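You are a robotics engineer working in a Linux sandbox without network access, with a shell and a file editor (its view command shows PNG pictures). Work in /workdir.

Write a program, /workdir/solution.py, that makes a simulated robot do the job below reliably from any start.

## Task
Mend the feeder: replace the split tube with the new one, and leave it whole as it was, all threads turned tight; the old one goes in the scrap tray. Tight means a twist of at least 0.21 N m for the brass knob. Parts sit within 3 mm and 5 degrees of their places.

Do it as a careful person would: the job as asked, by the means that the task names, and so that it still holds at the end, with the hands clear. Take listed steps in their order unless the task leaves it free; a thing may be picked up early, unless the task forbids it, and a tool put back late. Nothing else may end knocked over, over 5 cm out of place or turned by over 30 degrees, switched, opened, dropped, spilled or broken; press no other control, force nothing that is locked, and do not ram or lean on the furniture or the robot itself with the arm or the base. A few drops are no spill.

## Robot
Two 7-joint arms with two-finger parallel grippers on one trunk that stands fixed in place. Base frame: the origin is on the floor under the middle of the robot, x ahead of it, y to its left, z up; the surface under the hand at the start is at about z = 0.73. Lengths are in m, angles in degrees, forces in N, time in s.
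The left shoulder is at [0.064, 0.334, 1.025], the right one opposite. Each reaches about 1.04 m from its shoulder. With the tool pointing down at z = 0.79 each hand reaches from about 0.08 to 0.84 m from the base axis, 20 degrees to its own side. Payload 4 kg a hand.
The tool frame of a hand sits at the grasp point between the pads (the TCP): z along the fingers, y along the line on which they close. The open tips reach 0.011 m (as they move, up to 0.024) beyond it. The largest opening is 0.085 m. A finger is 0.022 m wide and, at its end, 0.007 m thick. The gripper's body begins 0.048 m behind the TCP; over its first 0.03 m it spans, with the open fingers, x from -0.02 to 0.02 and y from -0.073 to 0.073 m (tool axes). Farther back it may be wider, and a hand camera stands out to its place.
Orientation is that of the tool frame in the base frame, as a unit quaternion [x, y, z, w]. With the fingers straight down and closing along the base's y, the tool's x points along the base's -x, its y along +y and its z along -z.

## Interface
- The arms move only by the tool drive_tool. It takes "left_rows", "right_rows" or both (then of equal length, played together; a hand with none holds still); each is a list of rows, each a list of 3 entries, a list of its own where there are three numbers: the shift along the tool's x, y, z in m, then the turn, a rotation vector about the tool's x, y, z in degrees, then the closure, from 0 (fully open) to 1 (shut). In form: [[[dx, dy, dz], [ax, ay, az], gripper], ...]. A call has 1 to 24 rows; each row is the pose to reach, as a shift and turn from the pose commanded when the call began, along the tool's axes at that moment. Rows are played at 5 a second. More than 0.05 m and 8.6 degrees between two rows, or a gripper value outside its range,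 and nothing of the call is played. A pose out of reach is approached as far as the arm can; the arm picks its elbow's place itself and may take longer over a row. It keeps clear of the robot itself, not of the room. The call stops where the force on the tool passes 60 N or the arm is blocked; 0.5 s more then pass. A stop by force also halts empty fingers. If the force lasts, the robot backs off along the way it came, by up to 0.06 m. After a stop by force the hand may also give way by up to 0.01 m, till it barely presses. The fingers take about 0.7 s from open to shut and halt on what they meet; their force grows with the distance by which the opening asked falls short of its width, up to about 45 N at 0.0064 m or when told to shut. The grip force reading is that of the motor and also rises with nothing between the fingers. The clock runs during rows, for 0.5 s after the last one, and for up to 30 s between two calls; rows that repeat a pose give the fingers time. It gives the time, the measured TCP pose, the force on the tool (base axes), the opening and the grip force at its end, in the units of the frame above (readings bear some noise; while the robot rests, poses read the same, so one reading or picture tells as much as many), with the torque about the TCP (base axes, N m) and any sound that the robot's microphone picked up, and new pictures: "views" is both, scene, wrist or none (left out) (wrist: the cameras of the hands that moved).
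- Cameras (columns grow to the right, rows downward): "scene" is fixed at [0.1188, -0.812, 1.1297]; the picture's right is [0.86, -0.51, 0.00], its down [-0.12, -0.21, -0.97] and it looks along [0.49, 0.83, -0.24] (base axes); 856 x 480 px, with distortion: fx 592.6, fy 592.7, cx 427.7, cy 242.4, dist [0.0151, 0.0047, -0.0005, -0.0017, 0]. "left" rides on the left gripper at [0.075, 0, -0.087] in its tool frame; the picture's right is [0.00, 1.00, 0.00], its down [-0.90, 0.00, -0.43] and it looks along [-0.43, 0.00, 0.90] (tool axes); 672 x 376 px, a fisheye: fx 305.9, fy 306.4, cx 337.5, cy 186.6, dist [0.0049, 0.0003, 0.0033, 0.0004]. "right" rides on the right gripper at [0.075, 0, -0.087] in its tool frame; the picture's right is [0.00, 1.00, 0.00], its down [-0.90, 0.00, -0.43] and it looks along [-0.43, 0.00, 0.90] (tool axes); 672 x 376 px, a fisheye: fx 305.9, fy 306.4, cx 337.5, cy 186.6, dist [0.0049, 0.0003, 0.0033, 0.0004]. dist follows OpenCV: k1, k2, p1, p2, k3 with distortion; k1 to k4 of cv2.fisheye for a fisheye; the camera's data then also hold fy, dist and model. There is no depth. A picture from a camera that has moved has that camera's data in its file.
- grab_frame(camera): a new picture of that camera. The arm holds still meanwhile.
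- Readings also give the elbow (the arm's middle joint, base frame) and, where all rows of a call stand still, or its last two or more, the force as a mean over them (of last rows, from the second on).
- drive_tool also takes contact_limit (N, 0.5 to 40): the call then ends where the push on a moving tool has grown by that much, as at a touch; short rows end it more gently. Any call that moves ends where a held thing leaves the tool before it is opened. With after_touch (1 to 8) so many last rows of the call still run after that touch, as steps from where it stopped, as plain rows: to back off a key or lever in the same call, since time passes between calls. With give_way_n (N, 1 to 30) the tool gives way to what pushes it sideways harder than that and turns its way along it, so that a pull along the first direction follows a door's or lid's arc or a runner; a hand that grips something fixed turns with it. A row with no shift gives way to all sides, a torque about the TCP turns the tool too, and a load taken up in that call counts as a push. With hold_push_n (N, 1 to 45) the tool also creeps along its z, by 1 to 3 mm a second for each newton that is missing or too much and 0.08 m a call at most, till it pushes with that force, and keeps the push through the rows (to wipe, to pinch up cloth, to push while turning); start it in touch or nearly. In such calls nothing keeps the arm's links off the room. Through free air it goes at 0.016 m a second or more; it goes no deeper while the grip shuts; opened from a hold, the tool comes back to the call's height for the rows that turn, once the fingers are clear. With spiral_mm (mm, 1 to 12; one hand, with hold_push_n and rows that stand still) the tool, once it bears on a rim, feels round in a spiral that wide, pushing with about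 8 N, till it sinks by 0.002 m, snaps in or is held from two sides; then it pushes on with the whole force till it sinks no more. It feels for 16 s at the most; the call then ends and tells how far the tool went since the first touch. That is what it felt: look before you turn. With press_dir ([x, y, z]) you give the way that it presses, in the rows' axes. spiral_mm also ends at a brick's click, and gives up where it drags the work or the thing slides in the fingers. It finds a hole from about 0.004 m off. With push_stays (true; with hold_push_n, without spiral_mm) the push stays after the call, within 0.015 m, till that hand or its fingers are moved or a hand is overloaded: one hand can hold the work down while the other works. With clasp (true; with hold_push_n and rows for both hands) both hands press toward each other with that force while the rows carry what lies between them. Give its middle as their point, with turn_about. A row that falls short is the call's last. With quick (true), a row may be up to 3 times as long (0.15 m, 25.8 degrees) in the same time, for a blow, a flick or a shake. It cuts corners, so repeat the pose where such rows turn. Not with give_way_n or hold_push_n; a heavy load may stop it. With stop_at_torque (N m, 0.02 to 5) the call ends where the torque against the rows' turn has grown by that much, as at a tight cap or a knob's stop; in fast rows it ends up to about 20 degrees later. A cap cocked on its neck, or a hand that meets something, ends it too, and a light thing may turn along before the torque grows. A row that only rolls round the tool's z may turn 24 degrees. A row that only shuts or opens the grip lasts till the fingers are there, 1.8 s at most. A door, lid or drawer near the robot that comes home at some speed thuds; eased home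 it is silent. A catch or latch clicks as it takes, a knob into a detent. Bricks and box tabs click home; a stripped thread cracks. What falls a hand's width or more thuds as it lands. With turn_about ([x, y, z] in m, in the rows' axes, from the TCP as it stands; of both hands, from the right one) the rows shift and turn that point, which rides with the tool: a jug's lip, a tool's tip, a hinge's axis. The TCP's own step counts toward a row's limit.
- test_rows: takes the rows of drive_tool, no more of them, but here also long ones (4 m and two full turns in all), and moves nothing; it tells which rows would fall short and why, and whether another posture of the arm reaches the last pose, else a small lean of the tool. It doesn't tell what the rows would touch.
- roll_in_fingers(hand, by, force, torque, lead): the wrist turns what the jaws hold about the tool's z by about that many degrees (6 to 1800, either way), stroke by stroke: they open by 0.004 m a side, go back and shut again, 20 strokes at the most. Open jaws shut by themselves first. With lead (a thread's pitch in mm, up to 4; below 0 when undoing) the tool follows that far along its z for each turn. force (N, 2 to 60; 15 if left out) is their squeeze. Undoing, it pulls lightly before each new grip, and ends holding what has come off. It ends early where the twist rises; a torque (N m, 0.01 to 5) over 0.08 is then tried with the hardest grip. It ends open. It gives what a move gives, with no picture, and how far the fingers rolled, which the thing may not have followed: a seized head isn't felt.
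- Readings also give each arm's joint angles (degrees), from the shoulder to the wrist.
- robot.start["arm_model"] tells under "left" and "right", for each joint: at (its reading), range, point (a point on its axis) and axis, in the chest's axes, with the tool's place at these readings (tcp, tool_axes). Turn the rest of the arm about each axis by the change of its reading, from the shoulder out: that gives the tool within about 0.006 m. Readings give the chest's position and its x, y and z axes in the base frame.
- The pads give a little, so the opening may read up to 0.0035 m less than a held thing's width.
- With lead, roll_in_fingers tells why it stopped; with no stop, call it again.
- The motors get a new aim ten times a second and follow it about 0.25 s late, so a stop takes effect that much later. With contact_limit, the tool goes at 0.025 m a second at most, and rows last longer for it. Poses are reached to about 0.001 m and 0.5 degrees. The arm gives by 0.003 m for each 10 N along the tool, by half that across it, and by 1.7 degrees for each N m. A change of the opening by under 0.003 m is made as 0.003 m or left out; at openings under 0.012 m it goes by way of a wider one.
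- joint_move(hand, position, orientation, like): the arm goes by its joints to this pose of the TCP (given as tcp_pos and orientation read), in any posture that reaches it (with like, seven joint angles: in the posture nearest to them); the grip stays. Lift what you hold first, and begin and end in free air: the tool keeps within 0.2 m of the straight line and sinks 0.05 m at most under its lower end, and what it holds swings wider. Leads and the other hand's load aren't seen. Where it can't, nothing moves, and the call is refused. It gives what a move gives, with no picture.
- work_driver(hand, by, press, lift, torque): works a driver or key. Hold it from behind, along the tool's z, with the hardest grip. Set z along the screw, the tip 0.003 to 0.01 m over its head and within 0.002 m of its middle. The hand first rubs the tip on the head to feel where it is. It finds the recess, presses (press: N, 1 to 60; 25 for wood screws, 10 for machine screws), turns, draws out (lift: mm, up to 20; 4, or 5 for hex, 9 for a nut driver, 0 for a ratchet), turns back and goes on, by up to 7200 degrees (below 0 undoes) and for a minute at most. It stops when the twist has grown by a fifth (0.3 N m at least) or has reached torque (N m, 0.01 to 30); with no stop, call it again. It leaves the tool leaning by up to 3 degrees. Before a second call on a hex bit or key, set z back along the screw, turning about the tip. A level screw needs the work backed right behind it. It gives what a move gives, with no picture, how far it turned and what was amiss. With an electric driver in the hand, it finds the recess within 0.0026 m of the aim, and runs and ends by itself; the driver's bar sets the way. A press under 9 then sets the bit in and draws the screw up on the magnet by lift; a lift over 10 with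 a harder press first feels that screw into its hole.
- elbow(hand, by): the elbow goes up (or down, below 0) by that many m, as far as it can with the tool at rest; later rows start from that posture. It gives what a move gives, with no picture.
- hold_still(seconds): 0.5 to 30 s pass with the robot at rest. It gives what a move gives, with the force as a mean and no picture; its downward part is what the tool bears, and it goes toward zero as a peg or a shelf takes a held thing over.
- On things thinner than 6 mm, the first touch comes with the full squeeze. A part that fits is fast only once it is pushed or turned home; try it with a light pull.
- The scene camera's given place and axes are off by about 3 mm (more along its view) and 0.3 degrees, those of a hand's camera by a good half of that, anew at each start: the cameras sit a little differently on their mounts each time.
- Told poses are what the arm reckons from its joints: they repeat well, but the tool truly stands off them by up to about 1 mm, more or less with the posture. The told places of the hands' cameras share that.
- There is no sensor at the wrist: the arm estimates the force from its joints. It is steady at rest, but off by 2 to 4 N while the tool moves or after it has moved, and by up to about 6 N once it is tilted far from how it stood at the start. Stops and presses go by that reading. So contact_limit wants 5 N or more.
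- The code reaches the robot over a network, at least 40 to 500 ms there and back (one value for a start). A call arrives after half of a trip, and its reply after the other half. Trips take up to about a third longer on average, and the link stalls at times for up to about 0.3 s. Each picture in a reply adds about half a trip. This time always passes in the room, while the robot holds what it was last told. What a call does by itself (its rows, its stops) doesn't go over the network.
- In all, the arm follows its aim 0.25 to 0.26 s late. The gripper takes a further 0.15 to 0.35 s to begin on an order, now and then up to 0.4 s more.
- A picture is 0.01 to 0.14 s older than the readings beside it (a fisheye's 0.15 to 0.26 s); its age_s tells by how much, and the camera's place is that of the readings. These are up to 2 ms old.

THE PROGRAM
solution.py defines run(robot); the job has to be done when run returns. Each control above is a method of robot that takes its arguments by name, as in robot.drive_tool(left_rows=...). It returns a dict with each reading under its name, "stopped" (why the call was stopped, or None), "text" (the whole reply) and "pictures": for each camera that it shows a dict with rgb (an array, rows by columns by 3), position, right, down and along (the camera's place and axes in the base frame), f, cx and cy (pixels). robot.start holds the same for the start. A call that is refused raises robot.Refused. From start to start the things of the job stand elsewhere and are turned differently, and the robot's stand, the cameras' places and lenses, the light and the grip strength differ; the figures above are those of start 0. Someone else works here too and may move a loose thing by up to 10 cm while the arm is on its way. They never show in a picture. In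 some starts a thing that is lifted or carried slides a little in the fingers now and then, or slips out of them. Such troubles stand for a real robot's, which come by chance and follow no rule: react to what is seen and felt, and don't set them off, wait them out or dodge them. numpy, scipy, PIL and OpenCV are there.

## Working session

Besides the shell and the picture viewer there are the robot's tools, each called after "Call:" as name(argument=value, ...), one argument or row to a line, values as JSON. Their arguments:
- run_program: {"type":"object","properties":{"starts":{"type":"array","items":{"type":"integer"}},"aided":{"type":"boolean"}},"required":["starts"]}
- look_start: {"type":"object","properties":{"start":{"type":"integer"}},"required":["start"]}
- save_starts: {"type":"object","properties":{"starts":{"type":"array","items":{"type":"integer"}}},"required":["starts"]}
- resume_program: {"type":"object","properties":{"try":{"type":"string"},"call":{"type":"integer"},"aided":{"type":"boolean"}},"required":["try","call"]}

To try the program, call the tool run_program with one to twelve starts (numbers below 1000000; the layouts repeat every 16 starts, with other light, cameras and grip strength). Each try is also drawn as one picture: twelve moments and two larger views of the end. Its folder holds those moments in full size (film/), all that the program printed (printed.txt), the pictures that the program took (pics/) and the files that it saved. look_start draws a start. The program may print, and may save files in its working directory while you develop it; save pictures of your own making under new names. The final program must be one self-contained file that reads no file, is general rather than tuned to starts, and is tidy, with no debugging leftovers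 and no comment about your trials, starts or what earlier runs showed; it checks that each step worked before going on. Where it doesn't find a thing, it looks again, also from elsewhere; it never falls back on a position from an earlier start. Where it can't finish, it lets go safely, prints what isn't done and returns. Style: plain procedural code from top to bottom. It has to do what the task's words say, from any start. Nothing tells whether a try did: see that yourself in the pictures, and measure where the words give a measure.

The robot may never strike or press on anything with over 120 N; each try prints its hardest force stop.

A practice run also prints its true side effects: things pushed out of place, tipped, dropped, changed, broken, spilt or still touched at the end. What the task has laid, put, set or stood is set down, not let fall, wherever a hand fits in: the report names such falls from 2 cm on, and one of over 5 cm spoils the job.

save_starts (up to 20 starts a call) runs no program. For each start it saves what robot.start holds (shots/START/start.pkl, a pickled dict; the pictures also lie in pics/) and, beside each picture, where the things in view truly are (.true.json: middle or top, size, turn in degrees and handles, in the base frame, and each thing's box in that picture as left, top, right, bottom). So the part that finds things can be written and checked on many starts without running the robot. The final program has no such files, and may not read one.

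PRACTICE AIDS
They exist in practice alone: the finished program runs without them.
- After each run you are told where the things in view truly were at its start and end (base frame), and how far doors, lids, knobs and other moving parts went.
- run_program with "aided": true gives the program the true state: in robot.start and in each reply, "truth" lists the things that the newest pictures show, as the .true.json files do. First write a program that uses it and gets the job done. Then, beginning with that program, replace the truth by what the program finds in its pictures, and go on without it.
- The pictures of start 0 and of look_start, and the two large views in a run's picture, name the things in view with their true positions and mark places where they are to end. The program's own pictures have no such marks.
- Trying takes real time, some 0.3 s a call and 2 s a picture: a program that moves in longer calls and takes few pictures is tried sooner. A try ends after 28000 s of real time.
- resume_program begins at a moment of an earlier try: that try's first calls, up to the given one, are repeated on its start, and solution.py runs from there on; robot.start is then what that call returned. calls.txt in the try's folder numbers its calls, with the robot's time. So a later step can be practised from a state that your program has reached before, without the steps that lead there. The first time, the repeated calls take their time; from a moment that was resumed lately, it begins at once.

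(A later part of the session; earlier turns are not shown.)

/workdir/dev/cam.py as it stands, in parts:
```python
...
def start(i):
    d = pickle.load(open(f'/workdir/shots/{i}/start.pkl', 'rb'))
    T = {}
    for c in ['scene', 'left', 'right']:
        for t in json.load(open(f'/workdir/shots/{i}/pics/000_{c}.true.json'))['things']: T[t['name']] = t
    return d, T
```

```bash
cd /workdir; ls; ls dev runs; cat dev/aided1.py; cat dev/cam.py; cat dev/mont.py
```

```text
dev
pics
runs
shots
solution.py
start0
dev:
aided1.py
cam.py
col.py
e1.py
e10.py
e2.py
e3.py
e4.py
e5.py
e6.py
e7.py
e8.py
e9.py
lib0.py
lib1.py
mont.py
top.py
util.py

runs:
002_start0
003_start0
004_start0
005_start0
006_start0
007_start0
008_start0
009_start0
010_start0
011_start0
013_start13
013_start14
013_start3
013_start4
014_start13
014_start14
014_start3
014_start4
import numpy as np, cv2, pickle
from scipy.spatial.transform import Rotation

TABLE = 0.73
SHOULDER = {'left': np.array([0.064, 0.334]), 'right': np.array([0.064, -0.334])}
DOWN = np.diag([-1.0, 1.0, -1.0])
LEAN = 40.0
PITCH = 0.00125
K, D, RF, CL, OT, NT, TR = 'brass knob', 'feeder dish', 'copper roof', 'wooden collar', 'split tube', 'new tube', 'feeder scrap'
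S = {}

def attitude(yaw, tilt):
    return Rotation.from_euler('z', yaw, degrees=True).as_matrix() @ DOWN @ Rotation.from_euler('y', tilt, degrees=True).as_matrix()

def tcp(hand):
    return np.array(S['read'][hand + '_tcp_pos'], float)

def axes(hand):
    return Rotation.from_quat(S['read'][hand + '_orientation']).as_matrix()

def truth(name):
    return np.array(S['T'][name].get('centre', S['T'][name].get('top')))

def call(name, **kw):
    r = getattr(S['robot'], name)(**kw)
    S['read'] = {**S['read'], **r}; r = S['read']
    S['n'] += 1
    x = [l for l in r['text'].split('\n') if not l.startswith(('left_', 'right_', 'chest', 'time', 'taken')) and 'joints allow' not in l and 'changed by as much' not in l]
    if x: print('  !', S['n'], r['time'], x)
    for t in r['truth']:
        old = S['T'].get(t['name'])
        S['T'][t['name']] = t
        if 'centre' not in t: continue
        if S['held'] and t['name'] == S['held'][1]:
            h = S['held'][0]
            o = np.r_[1000 * axes(h).T @ (np.array(t['centre']) - tcp(h)), t['tilt']]
            if S['held'][2] is None or np.abs(o - S['held'][2]).max() > 1.8:
                print('  held', S['n'], r['time'], t['name'], o.round(1).tolist(), 'w', r[h + '_grip_width'], 'tcp', r[h + '_tcp_pos'])
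                S['held'][2] = o
        elif old and np.linalg.norm(np.array(t['centre']) - old['centre']) > 0.0025:
            print('  MOVED', S['n'], r['time'], t['name'], old['centre'], t['centre'], t['tilt'], 'L', r['left_tcp_pos'], 'R', r['right_tcp_pos'])
    return r

def sync(hand):
    aim = S['aim'][hand]
    y = axes(hand)[:, 1]
    yaw = np.degrees(np.arctan2(-y[0], y[1]))
    aim['yaw'] += (yaw - aim['yaw'] + 180) % 360 - 180
    aim['p'] = tcp(hand)

def move(hand, p=None, yaw=None, tilt=None, opening=None, step=0.045, turn=8.3, wait=0, **options):
    aim = S['aim'][hand]
    a = np.r_[aim['p'], aim['yaw'], aim['tilt']]
    b = np.r_[aim['p'] if p is None else p, aim['yaw'] if yaw is None else yaw, aim['tilt'] if tilt is None else tilt]
    if opening is not None:
        aim['grip'] = float(np.clip(1 - opening / 0.085, 0, 1))
    n = max(1, int(np.ceil(max(np.linalg.norm(b[:3] - a[:3]) / step, np.hypot(*(b[3:] - a[3:])) / turn))))
    path = [a + (b - a) * (i + 1) / n for i in range(n)] + [b] * wait
    for k in range(0, len(path), 20):
        frame = attitude(aim['yaw'], aim['tilt'])
        rows = []
        for q in path[k:k + 20]:
            if aim['tilt'] == q[4] == 0:
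                rot = [0.0, 0.0, aim['yaw'] - q[3]]
            else:
                rot = Rotation.from_matrix(frame.T @ attitude(q[3], q[4])).as_rotvec(degrees=True).tolist()
            rows.append([(frame.T @ (q[:3] - aim['p'])).tolist(), rot, aim['grip']])
        r = call('drive_tool', **{hand + '_rows': rows}, **options)
        aim.update(p=q[:3], yaw=q[3], tilt=q[4])
        if r['stopped']:
            d = b - a
            s = (tcp(hand) - a[:3]) @ d[:3] / max(d[:3] @ d[:3], 1e-12)
            q = a + d * s
            aim.update(p=q[:3], yaw=q[3], tilt=q[4])
            return r
    return r

def settle(hand):
    aim = S['aim'][hand]
    goal = aim['p'].copy()
    errs = []
    for _ in range(3):
        off = goal - tcp(hand)
        errs.append((off * 1000).round(1).tolist())
        if np.linalg.norm(off[:2]) < 0.0004: break
        move(hand, aim['p'] + off)
        aim['p'] = goal.copy()
    print('  settle', errs, ((goal - tcp(hand)) * 1000).round(1).tolist(), Rotation.from_matrix(attitude(aim['yaw'], aim['tilt']).T @ axes(hand)).as_rotvec(degrees=True).round(1).tolist())

def look(hand, tag):
    r = call('grab_frame', camera=hand)
    pickle.dump(dict(pic=r['pictures'][hand], hand=hand, p=tcp(hand), R=axes(hand), w=r[hand + '_grip_width'], T=dict(S['T'])), open(tag + '.pkl', 'wb'))

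def easy_yaw(hand, xy):
    d = xy[:2] - SHOULDER[hand]
    return 180 + np.degrees(np.arctan2(d[1], d[0]))

def rest(hand):
    side = 1 if hand == 'left' else -1
    p = S['aim'][hand]['p']
    if p[2] < 0.97: move(hand, [p[0], p[1], 0.97])
    move(hand, [0.42, 0.36 * side, 1.13], 180, 30, opening=0.085)

def nearest(*places):
    return min(SHOULDER, key=lambda h: max(np.linalg.norm(p[:2] - SHOULDER[h]) for p in places))

def grip(hand, name):
    r = move(hand, opening=0)
    S['held'] = [hand, name, None]
    print(name, 'gripped', r[hand + '_grip_width'], r[hand + '_grasp_force'], r['time'])

def lower(hand, xy, z, name, opening):
    move(hand, [*xy, z + 0.015])
    r = move(hand, [*xy, z - 0.008], step=0.004, contact_limit=6)
    print(name, 'down at', round(1000 * (tcp(hand)[2] - z), 1), bool(r['stopped']), r['time'])
    S['held'] = None
    move(hand, opening=opening)

def run(robot):
    S.update(robot=robot, read=robot.start, n=0, held=None, T={t['name']: t for t in robot.start['truth']})
    S['aim'] = {h: dict(p=tcp(h), yaw=0.0, tilt=0.0, grip=0.0) for h in SHOULDER}
    for h in SHOULDER:
        sync(h)
        move(h, yaw=180, turn=23)
        rest(h)
        look(h, 'survey_' + h)
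    c = truth(D)[:2]
    h = nearest(c)
    y0 = easy_yaw(h, c)
    move(h, [*c, 0.97], y0, 0); look(h, 'feeder0')
    c = truth(D)[:2]
    move(h, [*c, 0.955], y0, 0); look(h, 'feeder1')
    move(h, yaw=y0 + 145, turn=23); look(h, 'feeder2')
    move(h, yaw=y0 - 145, turn=23); look(h, 'feeder3')
    c = truth(D)[:2]
    move(h, [*c, 0.9225], opening=0.046, step=0.02); settle(h); look(h, 'feeder4')
    z = 0.9225
    for k in range(12):
        move(h, opening=0)
        z += PITCH * 290 / 360
        move(h, [*c, z], y0 + 145, turn=23)
        if k >= 7:
            before = tcp(h)[2]
            move(h, [*c, z + 0.004])
            print('pull', tcp(h)[2] - before)
            if tcp(h)[2] - before > 0.0018: break
            move(h, [*c, z])
        move(h, opening=0.046)
        move(h, yaw=y0 - 145, turn=23)
    S['held'] = [h, K, None]
    move(h, [*c, 0.955], step=0.01); look(h, 'knob_up')
    move(h, yaw=y0, turn=23)
    taken = [(c, 0.11), (truth(NT)[:2], 0.07), (truth(TR)[:2], 0.11)]
    spots = {}
    for name, r in ((RF, 0.07), (K, 0.05), (CL, 0.055)):
        G = np.array([[x, y] for x in np.arange(0.39, 0.6, 0.01) for y in np.arange(-0.5, 0.5, 0.01)])
        ok = np.all([np.linalg.norm(G - q, axis=1) > r + rr + 0.025 for q, rr in taken], axis=0) & (np.linalg.norm(G - SHOULDER[h], axis=1) < 0.62)
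        G = G[ok]
        spots[name] = G[np.argmin(np.linalg.norm(G - c, axis=1))]
        taken.append((spots[name], r))
    print(h, c, spots)
    ZT = {K: 0.7565, RF: 0.782, CL: 0.762}; ZF = {K: 0.9225, RF: 0.906, CL: 0.864}; UP = {K: 0.955, RF: 0.972, CL: 0.955}; OP = {K: 0.046, RF: 0.046, CL: 0.078}
    for name in (K, RF, CL):
        tag = name[-4:]
        if name != K:
            move(h, [*c, 0.955], y0, opening=0.085); look(h, tag + '_on')
            c = truth(D)[:2]
            move(h, [*c, ZF[name]], opening=OP[name], step=0.02); settle(h)
            grip(h, name)
            move(h, [*c, UP[name]], step=0.01); look(h, tag + '_up')
        q = spots[name]
        move(h, [*q, UP[name]], easy_yaw(h, q))
        lower(h, q, ZT[name], name, OP[name])
        move(h, [*q, ZT[name] + 0.06]); look(h, tag + '_parked')
        move(h, [*q, 0.955])
    g = nearest(c, truth(TR))
    if g != h: rest(h)
    move(g, [*c, 1.0], easy_yaw(g, c), LEAN, opening=0.085); look(g, 'old0')
    c = truth(D)[:2]
    move(g, [*c, 0.90]); look(g, 'old1')
    move(g, [*c, 0.825], step=0.02); settle(g)
    grip(g, OT)
    move(g, [*c, 1.005], step=0.02); look(g, 'old_up')
    q = truth(TR)[:2]
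    move(g, [*q, 1.005], easy_yaw(g, q)); move(g, [*q, 0.89]); look(g, 'old_tray')
    q = truth(TR)[:2]
    lower(g, q, 0.819, OT, 0.085)
    move(g, [*q, 0.97]); look(g, 'old_parked')
    n = truth(NT)[:2]
    f = nearest(c, n)
    if f != g: rest(g)
    move(f, [*n, 0.98], easy_yaw(f, n), LEAN, opening=0.085); look(f, 'new0')
    n = truth(NT)[:2]
    move(f, [*n, 0.88]); look(f, 'new1')
    n = truth(NT)[:2]
    move(f, [*n, 0.815], step=0.02); settle(f)
    grip(f, NT)
    move(f, [*n, 1.005]); look(f, 'new_up')
    move(f, [*c, 1.005], easy_yaw(f, c)); look(f, 'new_over')
    c = truth(D)[:2]
    move(f, [*c, 1.005]); move(f, [*c, 0.86], step=0.02); look(f, 'new_low')
    lower(f, c, 0.825, NT, 0.085)
    move(f, [*c, 0.92]); look(f, 'new_seated')
    if f != h: rest(f)
    else: move(h, [*c, 0.97])
    move(h, [*c, 0.96], y0, 0); move(h, [*c, 0.95]); look(h, 'rod')
    for name in (CL, RF, K):
        tag = name[-4:]
        q = spots[name]
        move(h, [*q, 0.955], easy_yaw(h, q), opening=0.085); look(h, tag + '_far')
        q = truth(name)[:2]
        move(h, [*q, ZT[name] + 0.05]); look(h, tag + '_near')
        q = truth(name)[:2]
        move(h, [*q, ZT[name]], opening=OP[name], step=0.02); settle(h)
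        grip(h, name)
        move(h, [*q, UP[name]]); look(h, tag + '_lifted')
        c = truth(D)[:2]
        move(h, [*c, UP[name]], y0); settle(h); look(h, tag + '_over')
        if name != K:
            r = move(h, [*c, UP[name] - 0.035], step=0.004, contact_limit=6)
            print('enter', bool(r['stopped']), tcp(h))
            lower(h, c, ZF[name], name, OP[name])
            move(h, [*c, 0.955]); look(h, tag + '_seated')
    move(h, yaw=y0 + 145, turn=23); settle(h)
    r = move(h, [*c, 0.92], step=0.004, contact_limit=6)
    print('enter', bool(r['stopped']), tcp(h))
    S['held'] = None
    z = tcp(h)[2] - 0.001
    for k in range(7):
        z -= PITCH * 290 / 360
        r = move(h, [*c, z], y0 - 145, turn=23)
        move(h, opening=0.046)
        move(h, yaw=y0 + 145 if k < 6 else y0 + 60, turn=23)
        move(h, opening=0)
    r = call('roll_in_fingers', hand=h, by=360, force=40, torque=0.35, lead=1.25)
    sync(h)
    move(h, [*c, 0.96], opening=0.085); look(h, 'done')
    rest(h)
    print('end', S['read']['time'], S['n'])
import numpy as np, cv2, pickle, json
from scipy.spatial.transform import Rotation as Rot

def project(pic, points):
    d = np.asarray(points, float) - pic['position']
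    x, y, z = d @ pic['right'], d @ pic['down'], d @ pic['along']
    k = pic['dist']
    if pic['model'] == 'fisheye':
        r = np.hypot(x, y) + 1e-12
        t = np.arctan2(r, z)
        s = t * (1 + k[0] * t**2 + k[1] * t**4 + k[2] * t**6 + k[3] * t**8) / r
        a, b = x * s, y * s
    else:
        x, y = x / z, y / z
        q = x * x + y * y
        s = 1 + k[0] * q + k[1] * q * q
        a = x * s + 2 * k[2] * x * y + k[3] * (q + 2 * x * x)
        b = y * s + k[2] * (q + 2 * y * y) + 2 * k[3] * x * y
    return np.stack([pic['cx'] + pic['f'] * a, pic['cy'] + pic['fy'] * b], -1)

def start(i):
    d = pickle.load(open(f'/workdir/shots/{i}/start.pkl', 'rb'))
    T = {}
    for c in ['scene', 'left', 'right']:
        for t in json.load(open(f'/workdir/shots/{i}/pics/000_{c}.true.json'))['things']: T[t['name']] = t
    return d, T
import sys, pickle, numpy as np
from PIL import Image
def load(f):
    if f.endswith('.pkl'): return Image.fromarray(pickle.load(open(f,'rb'))['pic']['rgb'])
    return Image.open(f).convert('RGB')
def mont(ims, cols, out='/workdir/pics/z.png', scale=1.0):
    ims=[Image.fromarray(i) if isinstance(i,np.ndarray) else i for i in ims]
    ims=[i.resize((int(i.width*scale),int(i.height*scale)),Image.LANCZOS) for i in ims]
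    w=max(i.width for i in ims); h=max(i.height for i in ims)
    W=Image.new('RGB',(w*cols,h*((len(ims)+cols-1)//cols)))
    for k,i in enumerate(ims): W.paste(i,((k%cols)*w,(k//cols)*h))
    W.save(out)
if __name__=='__main__':
    mont([load(f) for f in sys.argv[3:]], int(sys.argv[1]), scale=float(sys.argv[2]))
```

```bash
cd /workdir; python3 dev/mont.py 3 0.85 runs/014_start3/{survey_left,feeder0,feeder1,feeder2,feeder3,feeder4,knob_up,knob_parked,roof_on,roof_up,roof_parked,llar_on}.pkl; ls runs/014_start3 runs/014_start4 runs/014_start13 runs/014_start14 | head -120 | tr '\n' ' '; python3 - <<'E'
import sys; sys.path.insert(0,'dev')
from cam import *
d,T=start(4)
print(d.keys()); print(d['arm_model']['right'])
print({k:v for k,v in d['pictures']['left'].items() if k!='rgb'})
for k,t in T.items(): print(t)
E
```

```text
runs/014_start13: calls.txt feeder0.pkl feeder1.pkl feeder2.pkl feeder3.pkl feeder4.pkl film film.png knob_parked.pkl knob_up.pkl llar_far.pkl llar_on.pkl llar_parked.pkl llar_up.pkl new0.pkl new1.pkl new_low.pkl new_over.pkl new_seated.pkl new_up.pkl old0.pkl old1.pkl old_parked.pkl old_tray.pkl old_up.pkl pics printed.txt rod.pkl roof_on.pkl roof_parked.pkl roof_up.pkl solution.py survey_left.pkl survey_right.pkl  runs/014_start14: calls.txt feeder0.pkl feeder1.pkl feeder2.pkl feeder3.pkl feeder4.pkl film film.png knob_parked.pkl knob_up.pkl llar_far.pkl llar_on.pkl llar_parked.pkl llar_up.pkl new0.pkl new1.pkl new_low.pkl new_over.pkl new_seated.pkl new_up.pkl old0.pkl old1.pkl old_parked.pkl old_tray.pkl old_up.pkl pics printed.txt rod.pkl roof_on.pkl roof_parked.pkl roof_up.pkl solution.py survey_left.pkl survey_right.pkl  runs/014_start3: calls.txt done.pkl feeder0.pkl feeder1.pkl feeder2.pkl feeder3.pkl feeder4.pkl film film.png knob_far.pkl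 knob_lifted.pkl knob_near.pkl knob_over.pkl knob_parked.pkl knob_up.pkl llar_far.pkl llar_lifted.pkl llar_near.pkl llar_on.pkl llar_over.pkl llar_parked.pkl llar_seated.pkl llar_up.pkl new0.pkl new1.pkl new_low.pkl new_over.pkl new_seated.pkl new_up.pkl old0.pkl old1.pkl old_parked.pkl old_tray.pkl old_up.pkl pics printed.txt rod.pkl roof_far.pkl roof_lifted.pkl roof_near.pkl roof_on.pkl roof_over.pkl roof_parked.pkl roof_seated.pkl roof_up.pkl solution.py survey_left.pkl dict_keys(['stopped', 'text', 'time', 'left_tcp_pos', 'left_orientation', 'left_ft_force', 'left_moment', 'left_grip_width', 'left_grasp_force', 'left_joint angles', 'left_elbow', 'right_tcp_pos', 'right_orientation', 'right_ft_force', 'right_moment', 'right_grip_width', 'right_grasp_force', 'right_joint angles', 'right_elbow', 'chest position', 'chest axes', 'pictures', 'arm_model'])
{'at': [-29.61, 30.3, -68.7, 79.53, 27.98, 88.57, 143.26], 'range': [[-175.0, 175.0], [-126.0, 126.0], [-175.0, 175.0], [2.0, 145.0], [-175.0, 175.0], [-117.0, 117.0], [-175.0, 175.0]], 'point': [[0.06, -0.33, -0.1284], [0.0573, -0.3347, 0.0], [0.1465, -0.3927, 0.1816], [0.2354, -0.4406, 0.3663], [0.399, -0.3112, 0.3644], [0.4837, -0.2476, 0.362], [0.4837, -0.2472, 0.1945]], 'axis': [[0.0, 0.0, 1.0], [0.4942, 0.8694, 0.0], [-0.4386, 0.2493, -0.8634], [-0.5199, 0.7133, 0.47], [-0.8006, -0.5988, 0.0233], [-0.5989, 0.8008, 0.0012], [-0.0006, -0.0019, 1.0]], 'slides': [False, False, False, False, False, False, False], 'tcp': [0.4837, -0.2469, 0.0525], 'tool_axes': [[-1.0, -0.0009, -0.0006], [-0.0009, 1.0, 0.0019], [0.0006, 0.0019, -1.0]]}
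{'position': array([0.3531, 0.1649, 1.2322]), 'right': array([-9.e-04,  1.e+00,  9.e-04]), 'down': array([9.023e-01, 5.000e-04, 4.312e-01]), 'along': array([ 0.4312,  0.0012, -0.9023]), 'f': 305.9, 'cx': 337.5, 'cy': 186.6, 'fy': 306.4, 'dist': array([0.0049, 0.0003, 0.0033, 0.0004]), 'model': 'fisheye', 'age_s': 0.212}
{'name': 'feeder dish', 'centre': [0.615, -0.08, 0.819], 'size': [0.16, 0.156, 0.178], 'yaw': -164.0, 'tilt': 0, 'foot_top_z': [0.73, 0.908], 'box': [392, 138, 488, 231]}
{'name': 'new tube', 'centre': [0.794, -0.117, 0.78], 'size': [0.056, 0.056, 0.1], 'yaw': 178.0, 'tilt': 0, 'foot_top_z': [0.73, 0.83], 'box': [389, 258, 436, 322]}
{'name': 'copper roof', 'centre': [0.615, -0.08, 0.875], 'size': [0.14, 0.14, 0.042], 'yaw': -164.0, 'tilt': 0, 'foot_top_z': [0.854, 0.896], 'box': [415, 177, 515, 268]}
{'name': 'brass knob', 'centre': [0.615, -0.08, 0.909], 'size': [0.03, 0.03, 0.027], 'yaw': -164.0, 'tilt': 0, 'foot_top_z': [0.896, 0.923], 'box': [469, 235, 496, 264]}
{'name': 'split tube', 'centre': [0.615, -0.08, 0.79], 'size': [0.056, 0.056, 0.1], 'yaw': -164.0, 'tilt': 0, 'foot_top_z': [0.74, 0.84], 'box': [425, 172, 458, 201]}
{'name': 'feeder scrap', 'top': [0.73, 0.3, 0.734], 'size': [0.154, 0.124], 'yaw': -90.0}
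```

View /workdir/pics/z.png

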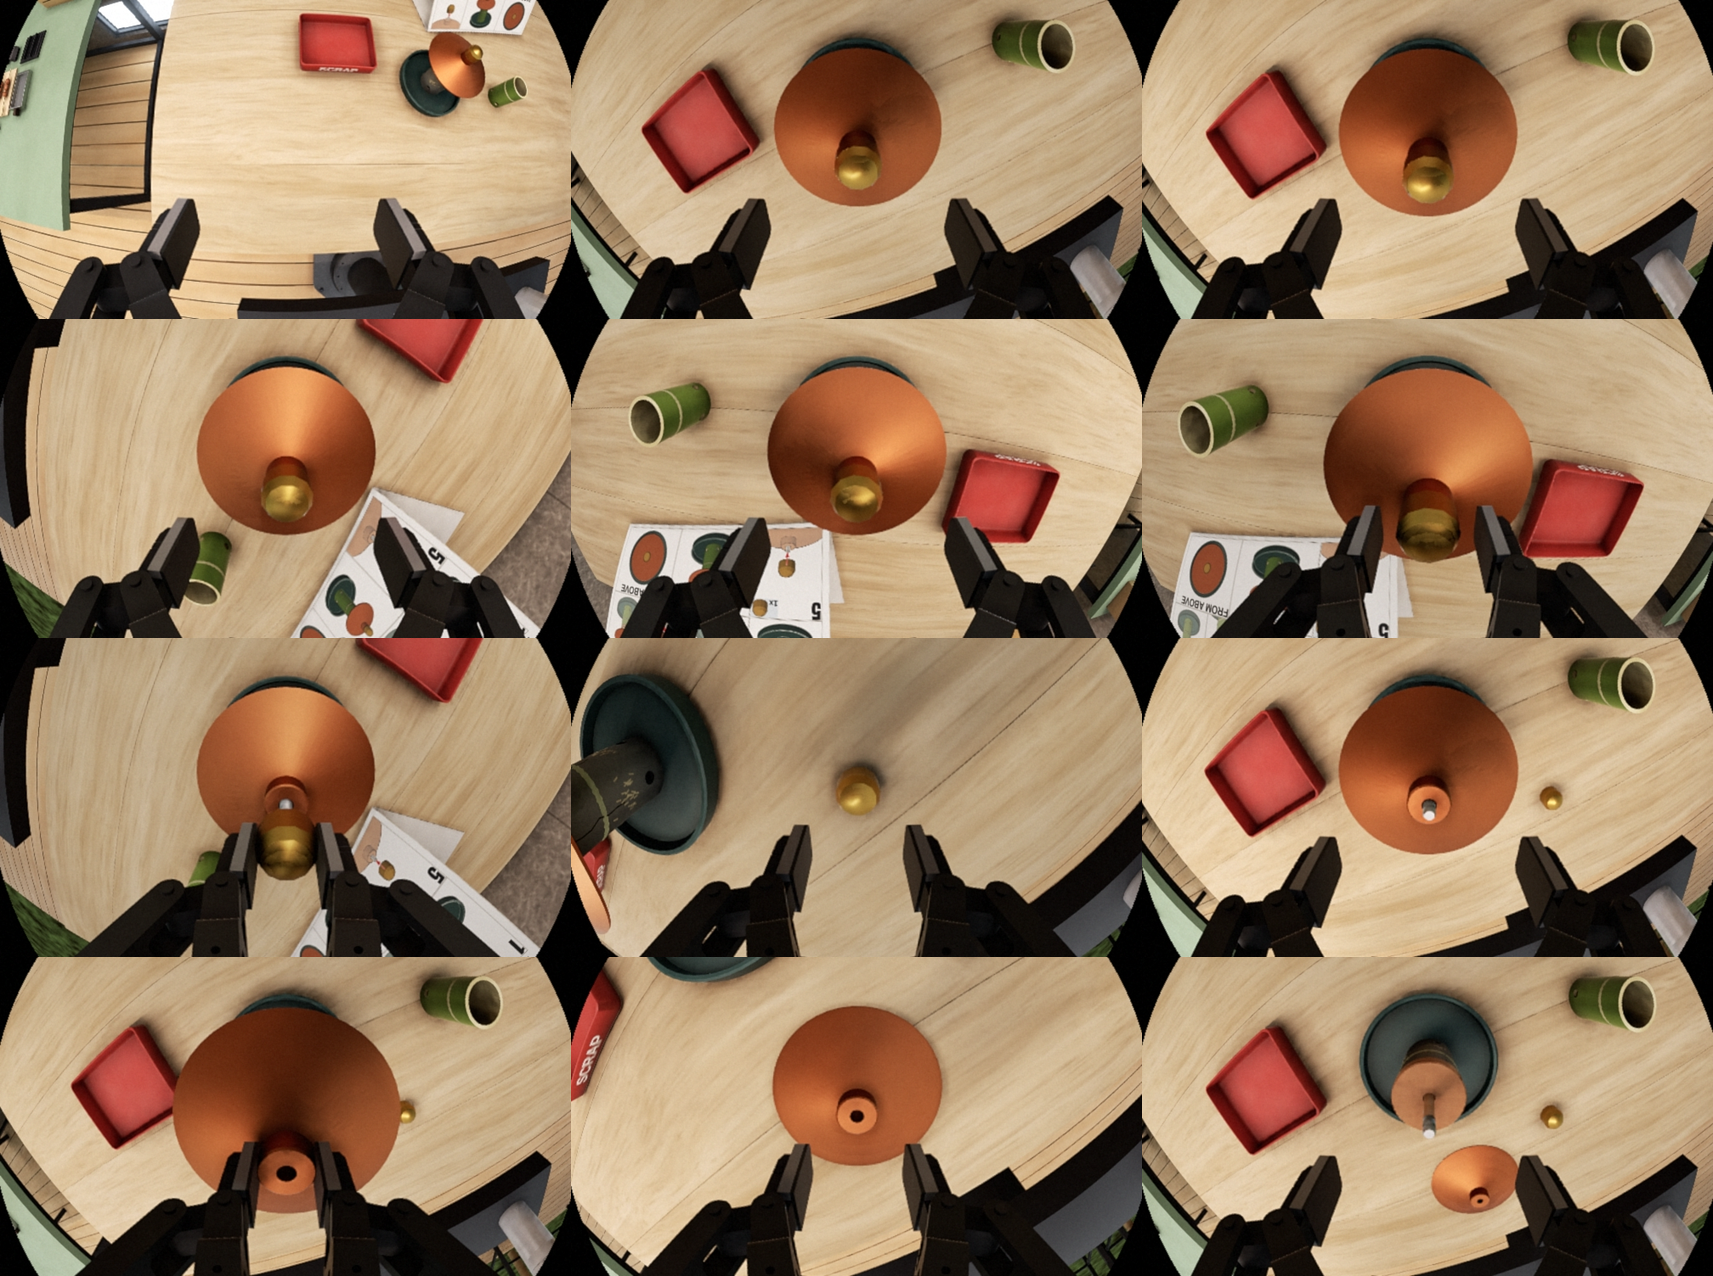

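```bash
cd /workdir; python3 - <<'E'
import sys; sys.path.insert(0,'dev')
from cam import *
for i in range(36):
    d,T=start(i)
    s=''
    for h in ('left','right'):
        R=Rot.from_quat(d[h+'_orientation']).as_matrix()
        yaw=np.degrees(np.arctan2(-R[0,1],R[1,1]))
        s+=f" | {np.round(d[h+'_tcp_pos'],2).tolist()} yaw {yaw:.0f} {np.round(d[h+'_joint angles']).astype(int).tolist()} ax {d['arm_model'][h]['axis'][6][2]:.0f}"
    print(i,s)
E
```

```text
0  | [0.37, 0.05, 1.18] yaw 0 [41, 15, 0, 65, 0, 100, 139] ax -1 | [0.43, -0.4, 1.16] yaw -0 [47, 18, 83, 78, -19, 99, -148] ax 1
1  | [0.44, 0.32, 1.11] yaw -0 [-35, 14, -48, 82, 11, 88, 167] ax -1 | [0.45, -0.1, 1.09] yaw -0 [18, 20, -18, 74, 6, 86, 144] ax 1
2  | [0.43, 0.15, 1.1] yaw 0 [6, 16, -27, 80, 7, 86, 148] ax -1 | [0.38, -0.25, 1.15] yaw -0 [-50, 26, -98, 84, 26, 98, 136] ax 1
3  | [0.4, 0.23, 1.14] yaw -0 [1, 7, -19, 82, 2, 92, 161] ax -1 | [0.36, -0.11, 1.16] yaw -0 [36, 7, 0, 77, 0, 96, 144] ax 1
4  | [0.43, 0.17, 1.14] yaw -0 [8, 14, -22, 74, 5, 94, 151] ax -1 | [0.48, -0.25, 1.08] yaw 0 [-30, 30, -69, 80, 28, 89, 143] ax 1
5  | [0.4, 0.22, 1.14] yaw -0 [-34, 17, -71, 80, 16, 94, 145] ax -1 | [0.36, -0.1, 1.16] yaw -0 [35, 10, -3, 76, 1, 95, 142] ax 1
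6  | [0.45, 0.09, 1.11] yaw 0 [17, 21, -22, 70, 8, 90, 142] ax -1 | [0.39, -0.25, 1.17] yaw 0 [5, 4, -10, 80, 1, 96, 166] ax 1
7  | [0.45, 0.08, 1.11] yaw -0 [20, 23, -21, 69, 8, 90, 141] ax -1 | [0.43, -0.33, 1.11] yaw -0 [120, -35, 78, 87, 35, 99, 142] ax 1
8  | [0.45, 0.1, 1.1] yaw -0 [15, 22, -25, 73, 9, 88, 142] ax -1 | [0.47, -0.37, 1.08] yaw 0 [43, 24, 74, 86, -23, 87, -149] ax 1
9  | [0.36, 0.1, 1.14] yaw -0 [38, 8, 1, 80, 0, 92, 144] ax -1 | [0.4, -0.23, 1.17] yaw -0 [-24, 10, -51, 76, 8, 97, 155] ax 1
10  | [0.43, 0.15, 1.12] yaw -0 [7, 15, -25, 76, 6, 90, 149] ax -1 | [0.47, -0.27, 1.08] yaw -0 [-36, 31, -75, 81, 29, 90, 143] ax 1
11  | [0.37, 0.07, 1.14] yaw -0 [42, 13, 3, 75, -1, 92, 140] ax -1 | [0.41, -0.36, 1.16] yaw -0 [113, -32, 73, 82, 32, 106, 147] ax 1
12  | [0.43, 0.17, 1.07] yaw 0 [0, 16, -32, 86, 8, 81, 148] ax -1 | [0.4, -0.22, 1.1] yaw 0 [-38, 19, -75, 89, 19, 86, 142] ax 1
13  | [0.46, 0.06, 1.13] yaw 0 [22, 24, -20, 62, 8, 95, 140] ax -1 | [0.39, -0.24, 1.14] yaw -0 [-46, 23, -90, 84, 23, 95, 139] ax 1
14  | [0.46, 0.05, 1.16] yaw -0 [30, 26, -10, 52, 4, 102, 142] ax -1 | [0.38, -0.26, 1.16] yaw -0 [122, -28, 72, 86, 27, 102, 134] ax 1
15  | [0.44, 0.12, 1.11] yaw 0 [9, 20, -29, 73, 9, 89, 143] ax -1 | [0.35, -0.14, 1.17] yaw -0 [30, 4, -2, 79, 0, 97, 147] ax 1
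16  | [0.46, 0.05, 1.15] yaw -0 [30, 25, -8, 57, 3, 98, 143] ax -1 | [0.46, -0.3, 1.09] yaw 0 [-44, 30, -82, 83, 30, 92, 145] ax 1
17  | [0.44, 0.32, 1.13] yaw -0 [60, 22, 87, 83, -22, 95, -155] ax -1 | [0.36, -0.1, 1.15] yaw -0 [36, 9, -1, 77, 0, 93, 142] ax 1
18  | [0.44, 0.11, 1.13] yaw -0 [14, 19, -23, 69, 8, 93, 144] ax -1 | [0.42, -0.18, 1.09] yaw 0 [-10, 16, -44, 84, 11, 84, 146] ax 1
19  | [0.41, 0.21, 1.12] yaw 0 [-12, 10, -37, 84, 6, 88, 155] ax -1 | [0.36, -0.11, 1.15] yaw -0 [32, 8, -4, 79, 0, 93, 143] ax 1
20  | [0.45, 0.11, 1.13] yaw -0 [13, 20, -25, 69, 8, 93, 144] ax -1 | [0.4, -0.24, 1.18] yaw -0 [-41, 18, -81, 76, 19, 100, 144] ax 1
21  | [0.4, 0.22, 1.14] yaw -0 [1, 7, -19, 81, 2, 92, 160] ax -1 | [0.44, -0.12, 1.08] yaw 0 [7, 20, -32, 79, 11, 84, 141] ax 1
22  | [0.37, 0.07, 1.15] yaw -0 [29, 12, -14, 74, 3, 94, 138] ax -1 | [0.41, -0.21, 1.16] yaw 0 [-19, 12, -50, 75, 10, 97, 151] ax 1
23  | [0.45, 0.11, 1.12] yaw 0 [14, 20, -25, 70, 8, 92, 143] ax -1 | [0.39, -0.25, 1.12] yaw -0 [-50, 23, -92, 88, 23, 92, 139] ax 1
24  | [0.36, 0.1, 1.17] yaw -0 [36, 10, -1, 72, 0, 98, 143] ax -1 | [0.41, -0.22, 1.09] yaw -0 [-35, 19, -71, 90, 18, 84, 143] ax 1
25  | [0.37, 0.08, 1.16] yaw -0 [31, 12, -10, 73, 2, 96, 139] ax -1 | [0.45, -0.3, 1.08] yaw 0 [-44, 27, -74, 86, 26, 86, 150] ax 1
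26  | [0.42, 0.18, 1.13] yaw -0 [-8, 14, -41, 77, 9, 92, 149] ax -1 | [0.35, -0.14, 1.16] yaw -0 [17, 5, -18, 80, 2, 95, 145] ax 1
27  | [0.54, 0.03, 1.11] yaw -0 [28, 39, -11, 39, 7, 102, 145] ax -1 | [0.41, -0.35, 1.09] yaw -0 [114, -38, 75, 94, 36, 96, 141] ax 1
28  | [0.36, 0.1, 1.17] yaw -0 [36, 9, -1, 74, 0, 97, 143] ax -1 | [0.41, -0.2, 1.14] yaw -0 [-26, 16, -62, 78, 14, 94, 146] ax 1
29  | [0.44, 0.13, 1.12] yaw 0 [8, 18, -29, 73, 9, 91, 144] ax -1 | [0.42, -0.34, 1.14] yaw -0 [117, -31, 80, 84, 31, 100, 148] ax 1
30  | [0.54, 0.06, 1.11] yaw 0 [23, 36, -16, 46, 9, 100, 146] ax -1 | [0.38, -0.27, 1.12] yaw -0 [118, -28, 72, 93, 26, 96, 135] ax 1
31  | [0.42, 0.18, 1.11] yaw -0 [-20, 20, -62, 80, 18, 90, 140] ax -1 | [0.43, -0.15, 1.13] yaw -0 [1, 16, -34, 75, 9, 91, 146] ax 1
32  | [0.45, 0.07, 1.11] yaw 0 [27, 23, -11, 65, 4, 92, 143] ax -1 | [0.45, -0.31, 1.1] yaw -0 [-48, 30, -84, 83, 30, 93, 146] ax 1
33  | [0.4, 0.23, 1.1] yaw -0 [-42, 27, -89, 89, 27, 91, 133] ax -1 | [0.37, -0.08, 1.15] yaw -0 [36, 11, -4, 76, 1, 94, 141] ax 1
34  | [0.37, 0.09, 1.16] yaw -0 [36, 11, -3, 73, 1, 96, 141] ax -1 | [0.39, -0.24, 1.16] yaw -0 [-42, 18, -81, 78, 18, 98, 144] ax 1
35  | [0.43, 0.16, 1.12] yaw -0 [1, 16, -33, 77, 9, 89, 147] ax -1 | [0.42, -0.18, 1.12] yaw -0 [-9, 15, -42, 80, 10, 89, 148] ax 1
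```

```bash
cd /workdir; python3 dev/mont.py 3 0.85 runs/014_start3/{llar_up,llar_parked,old0,old1,old_up,old_tray,old_parked,rod,llar_near,llar_over,llar_seated,roof_over,roof_seated,knob_near,knob_over}.pkl
```

```text
(no output)
```

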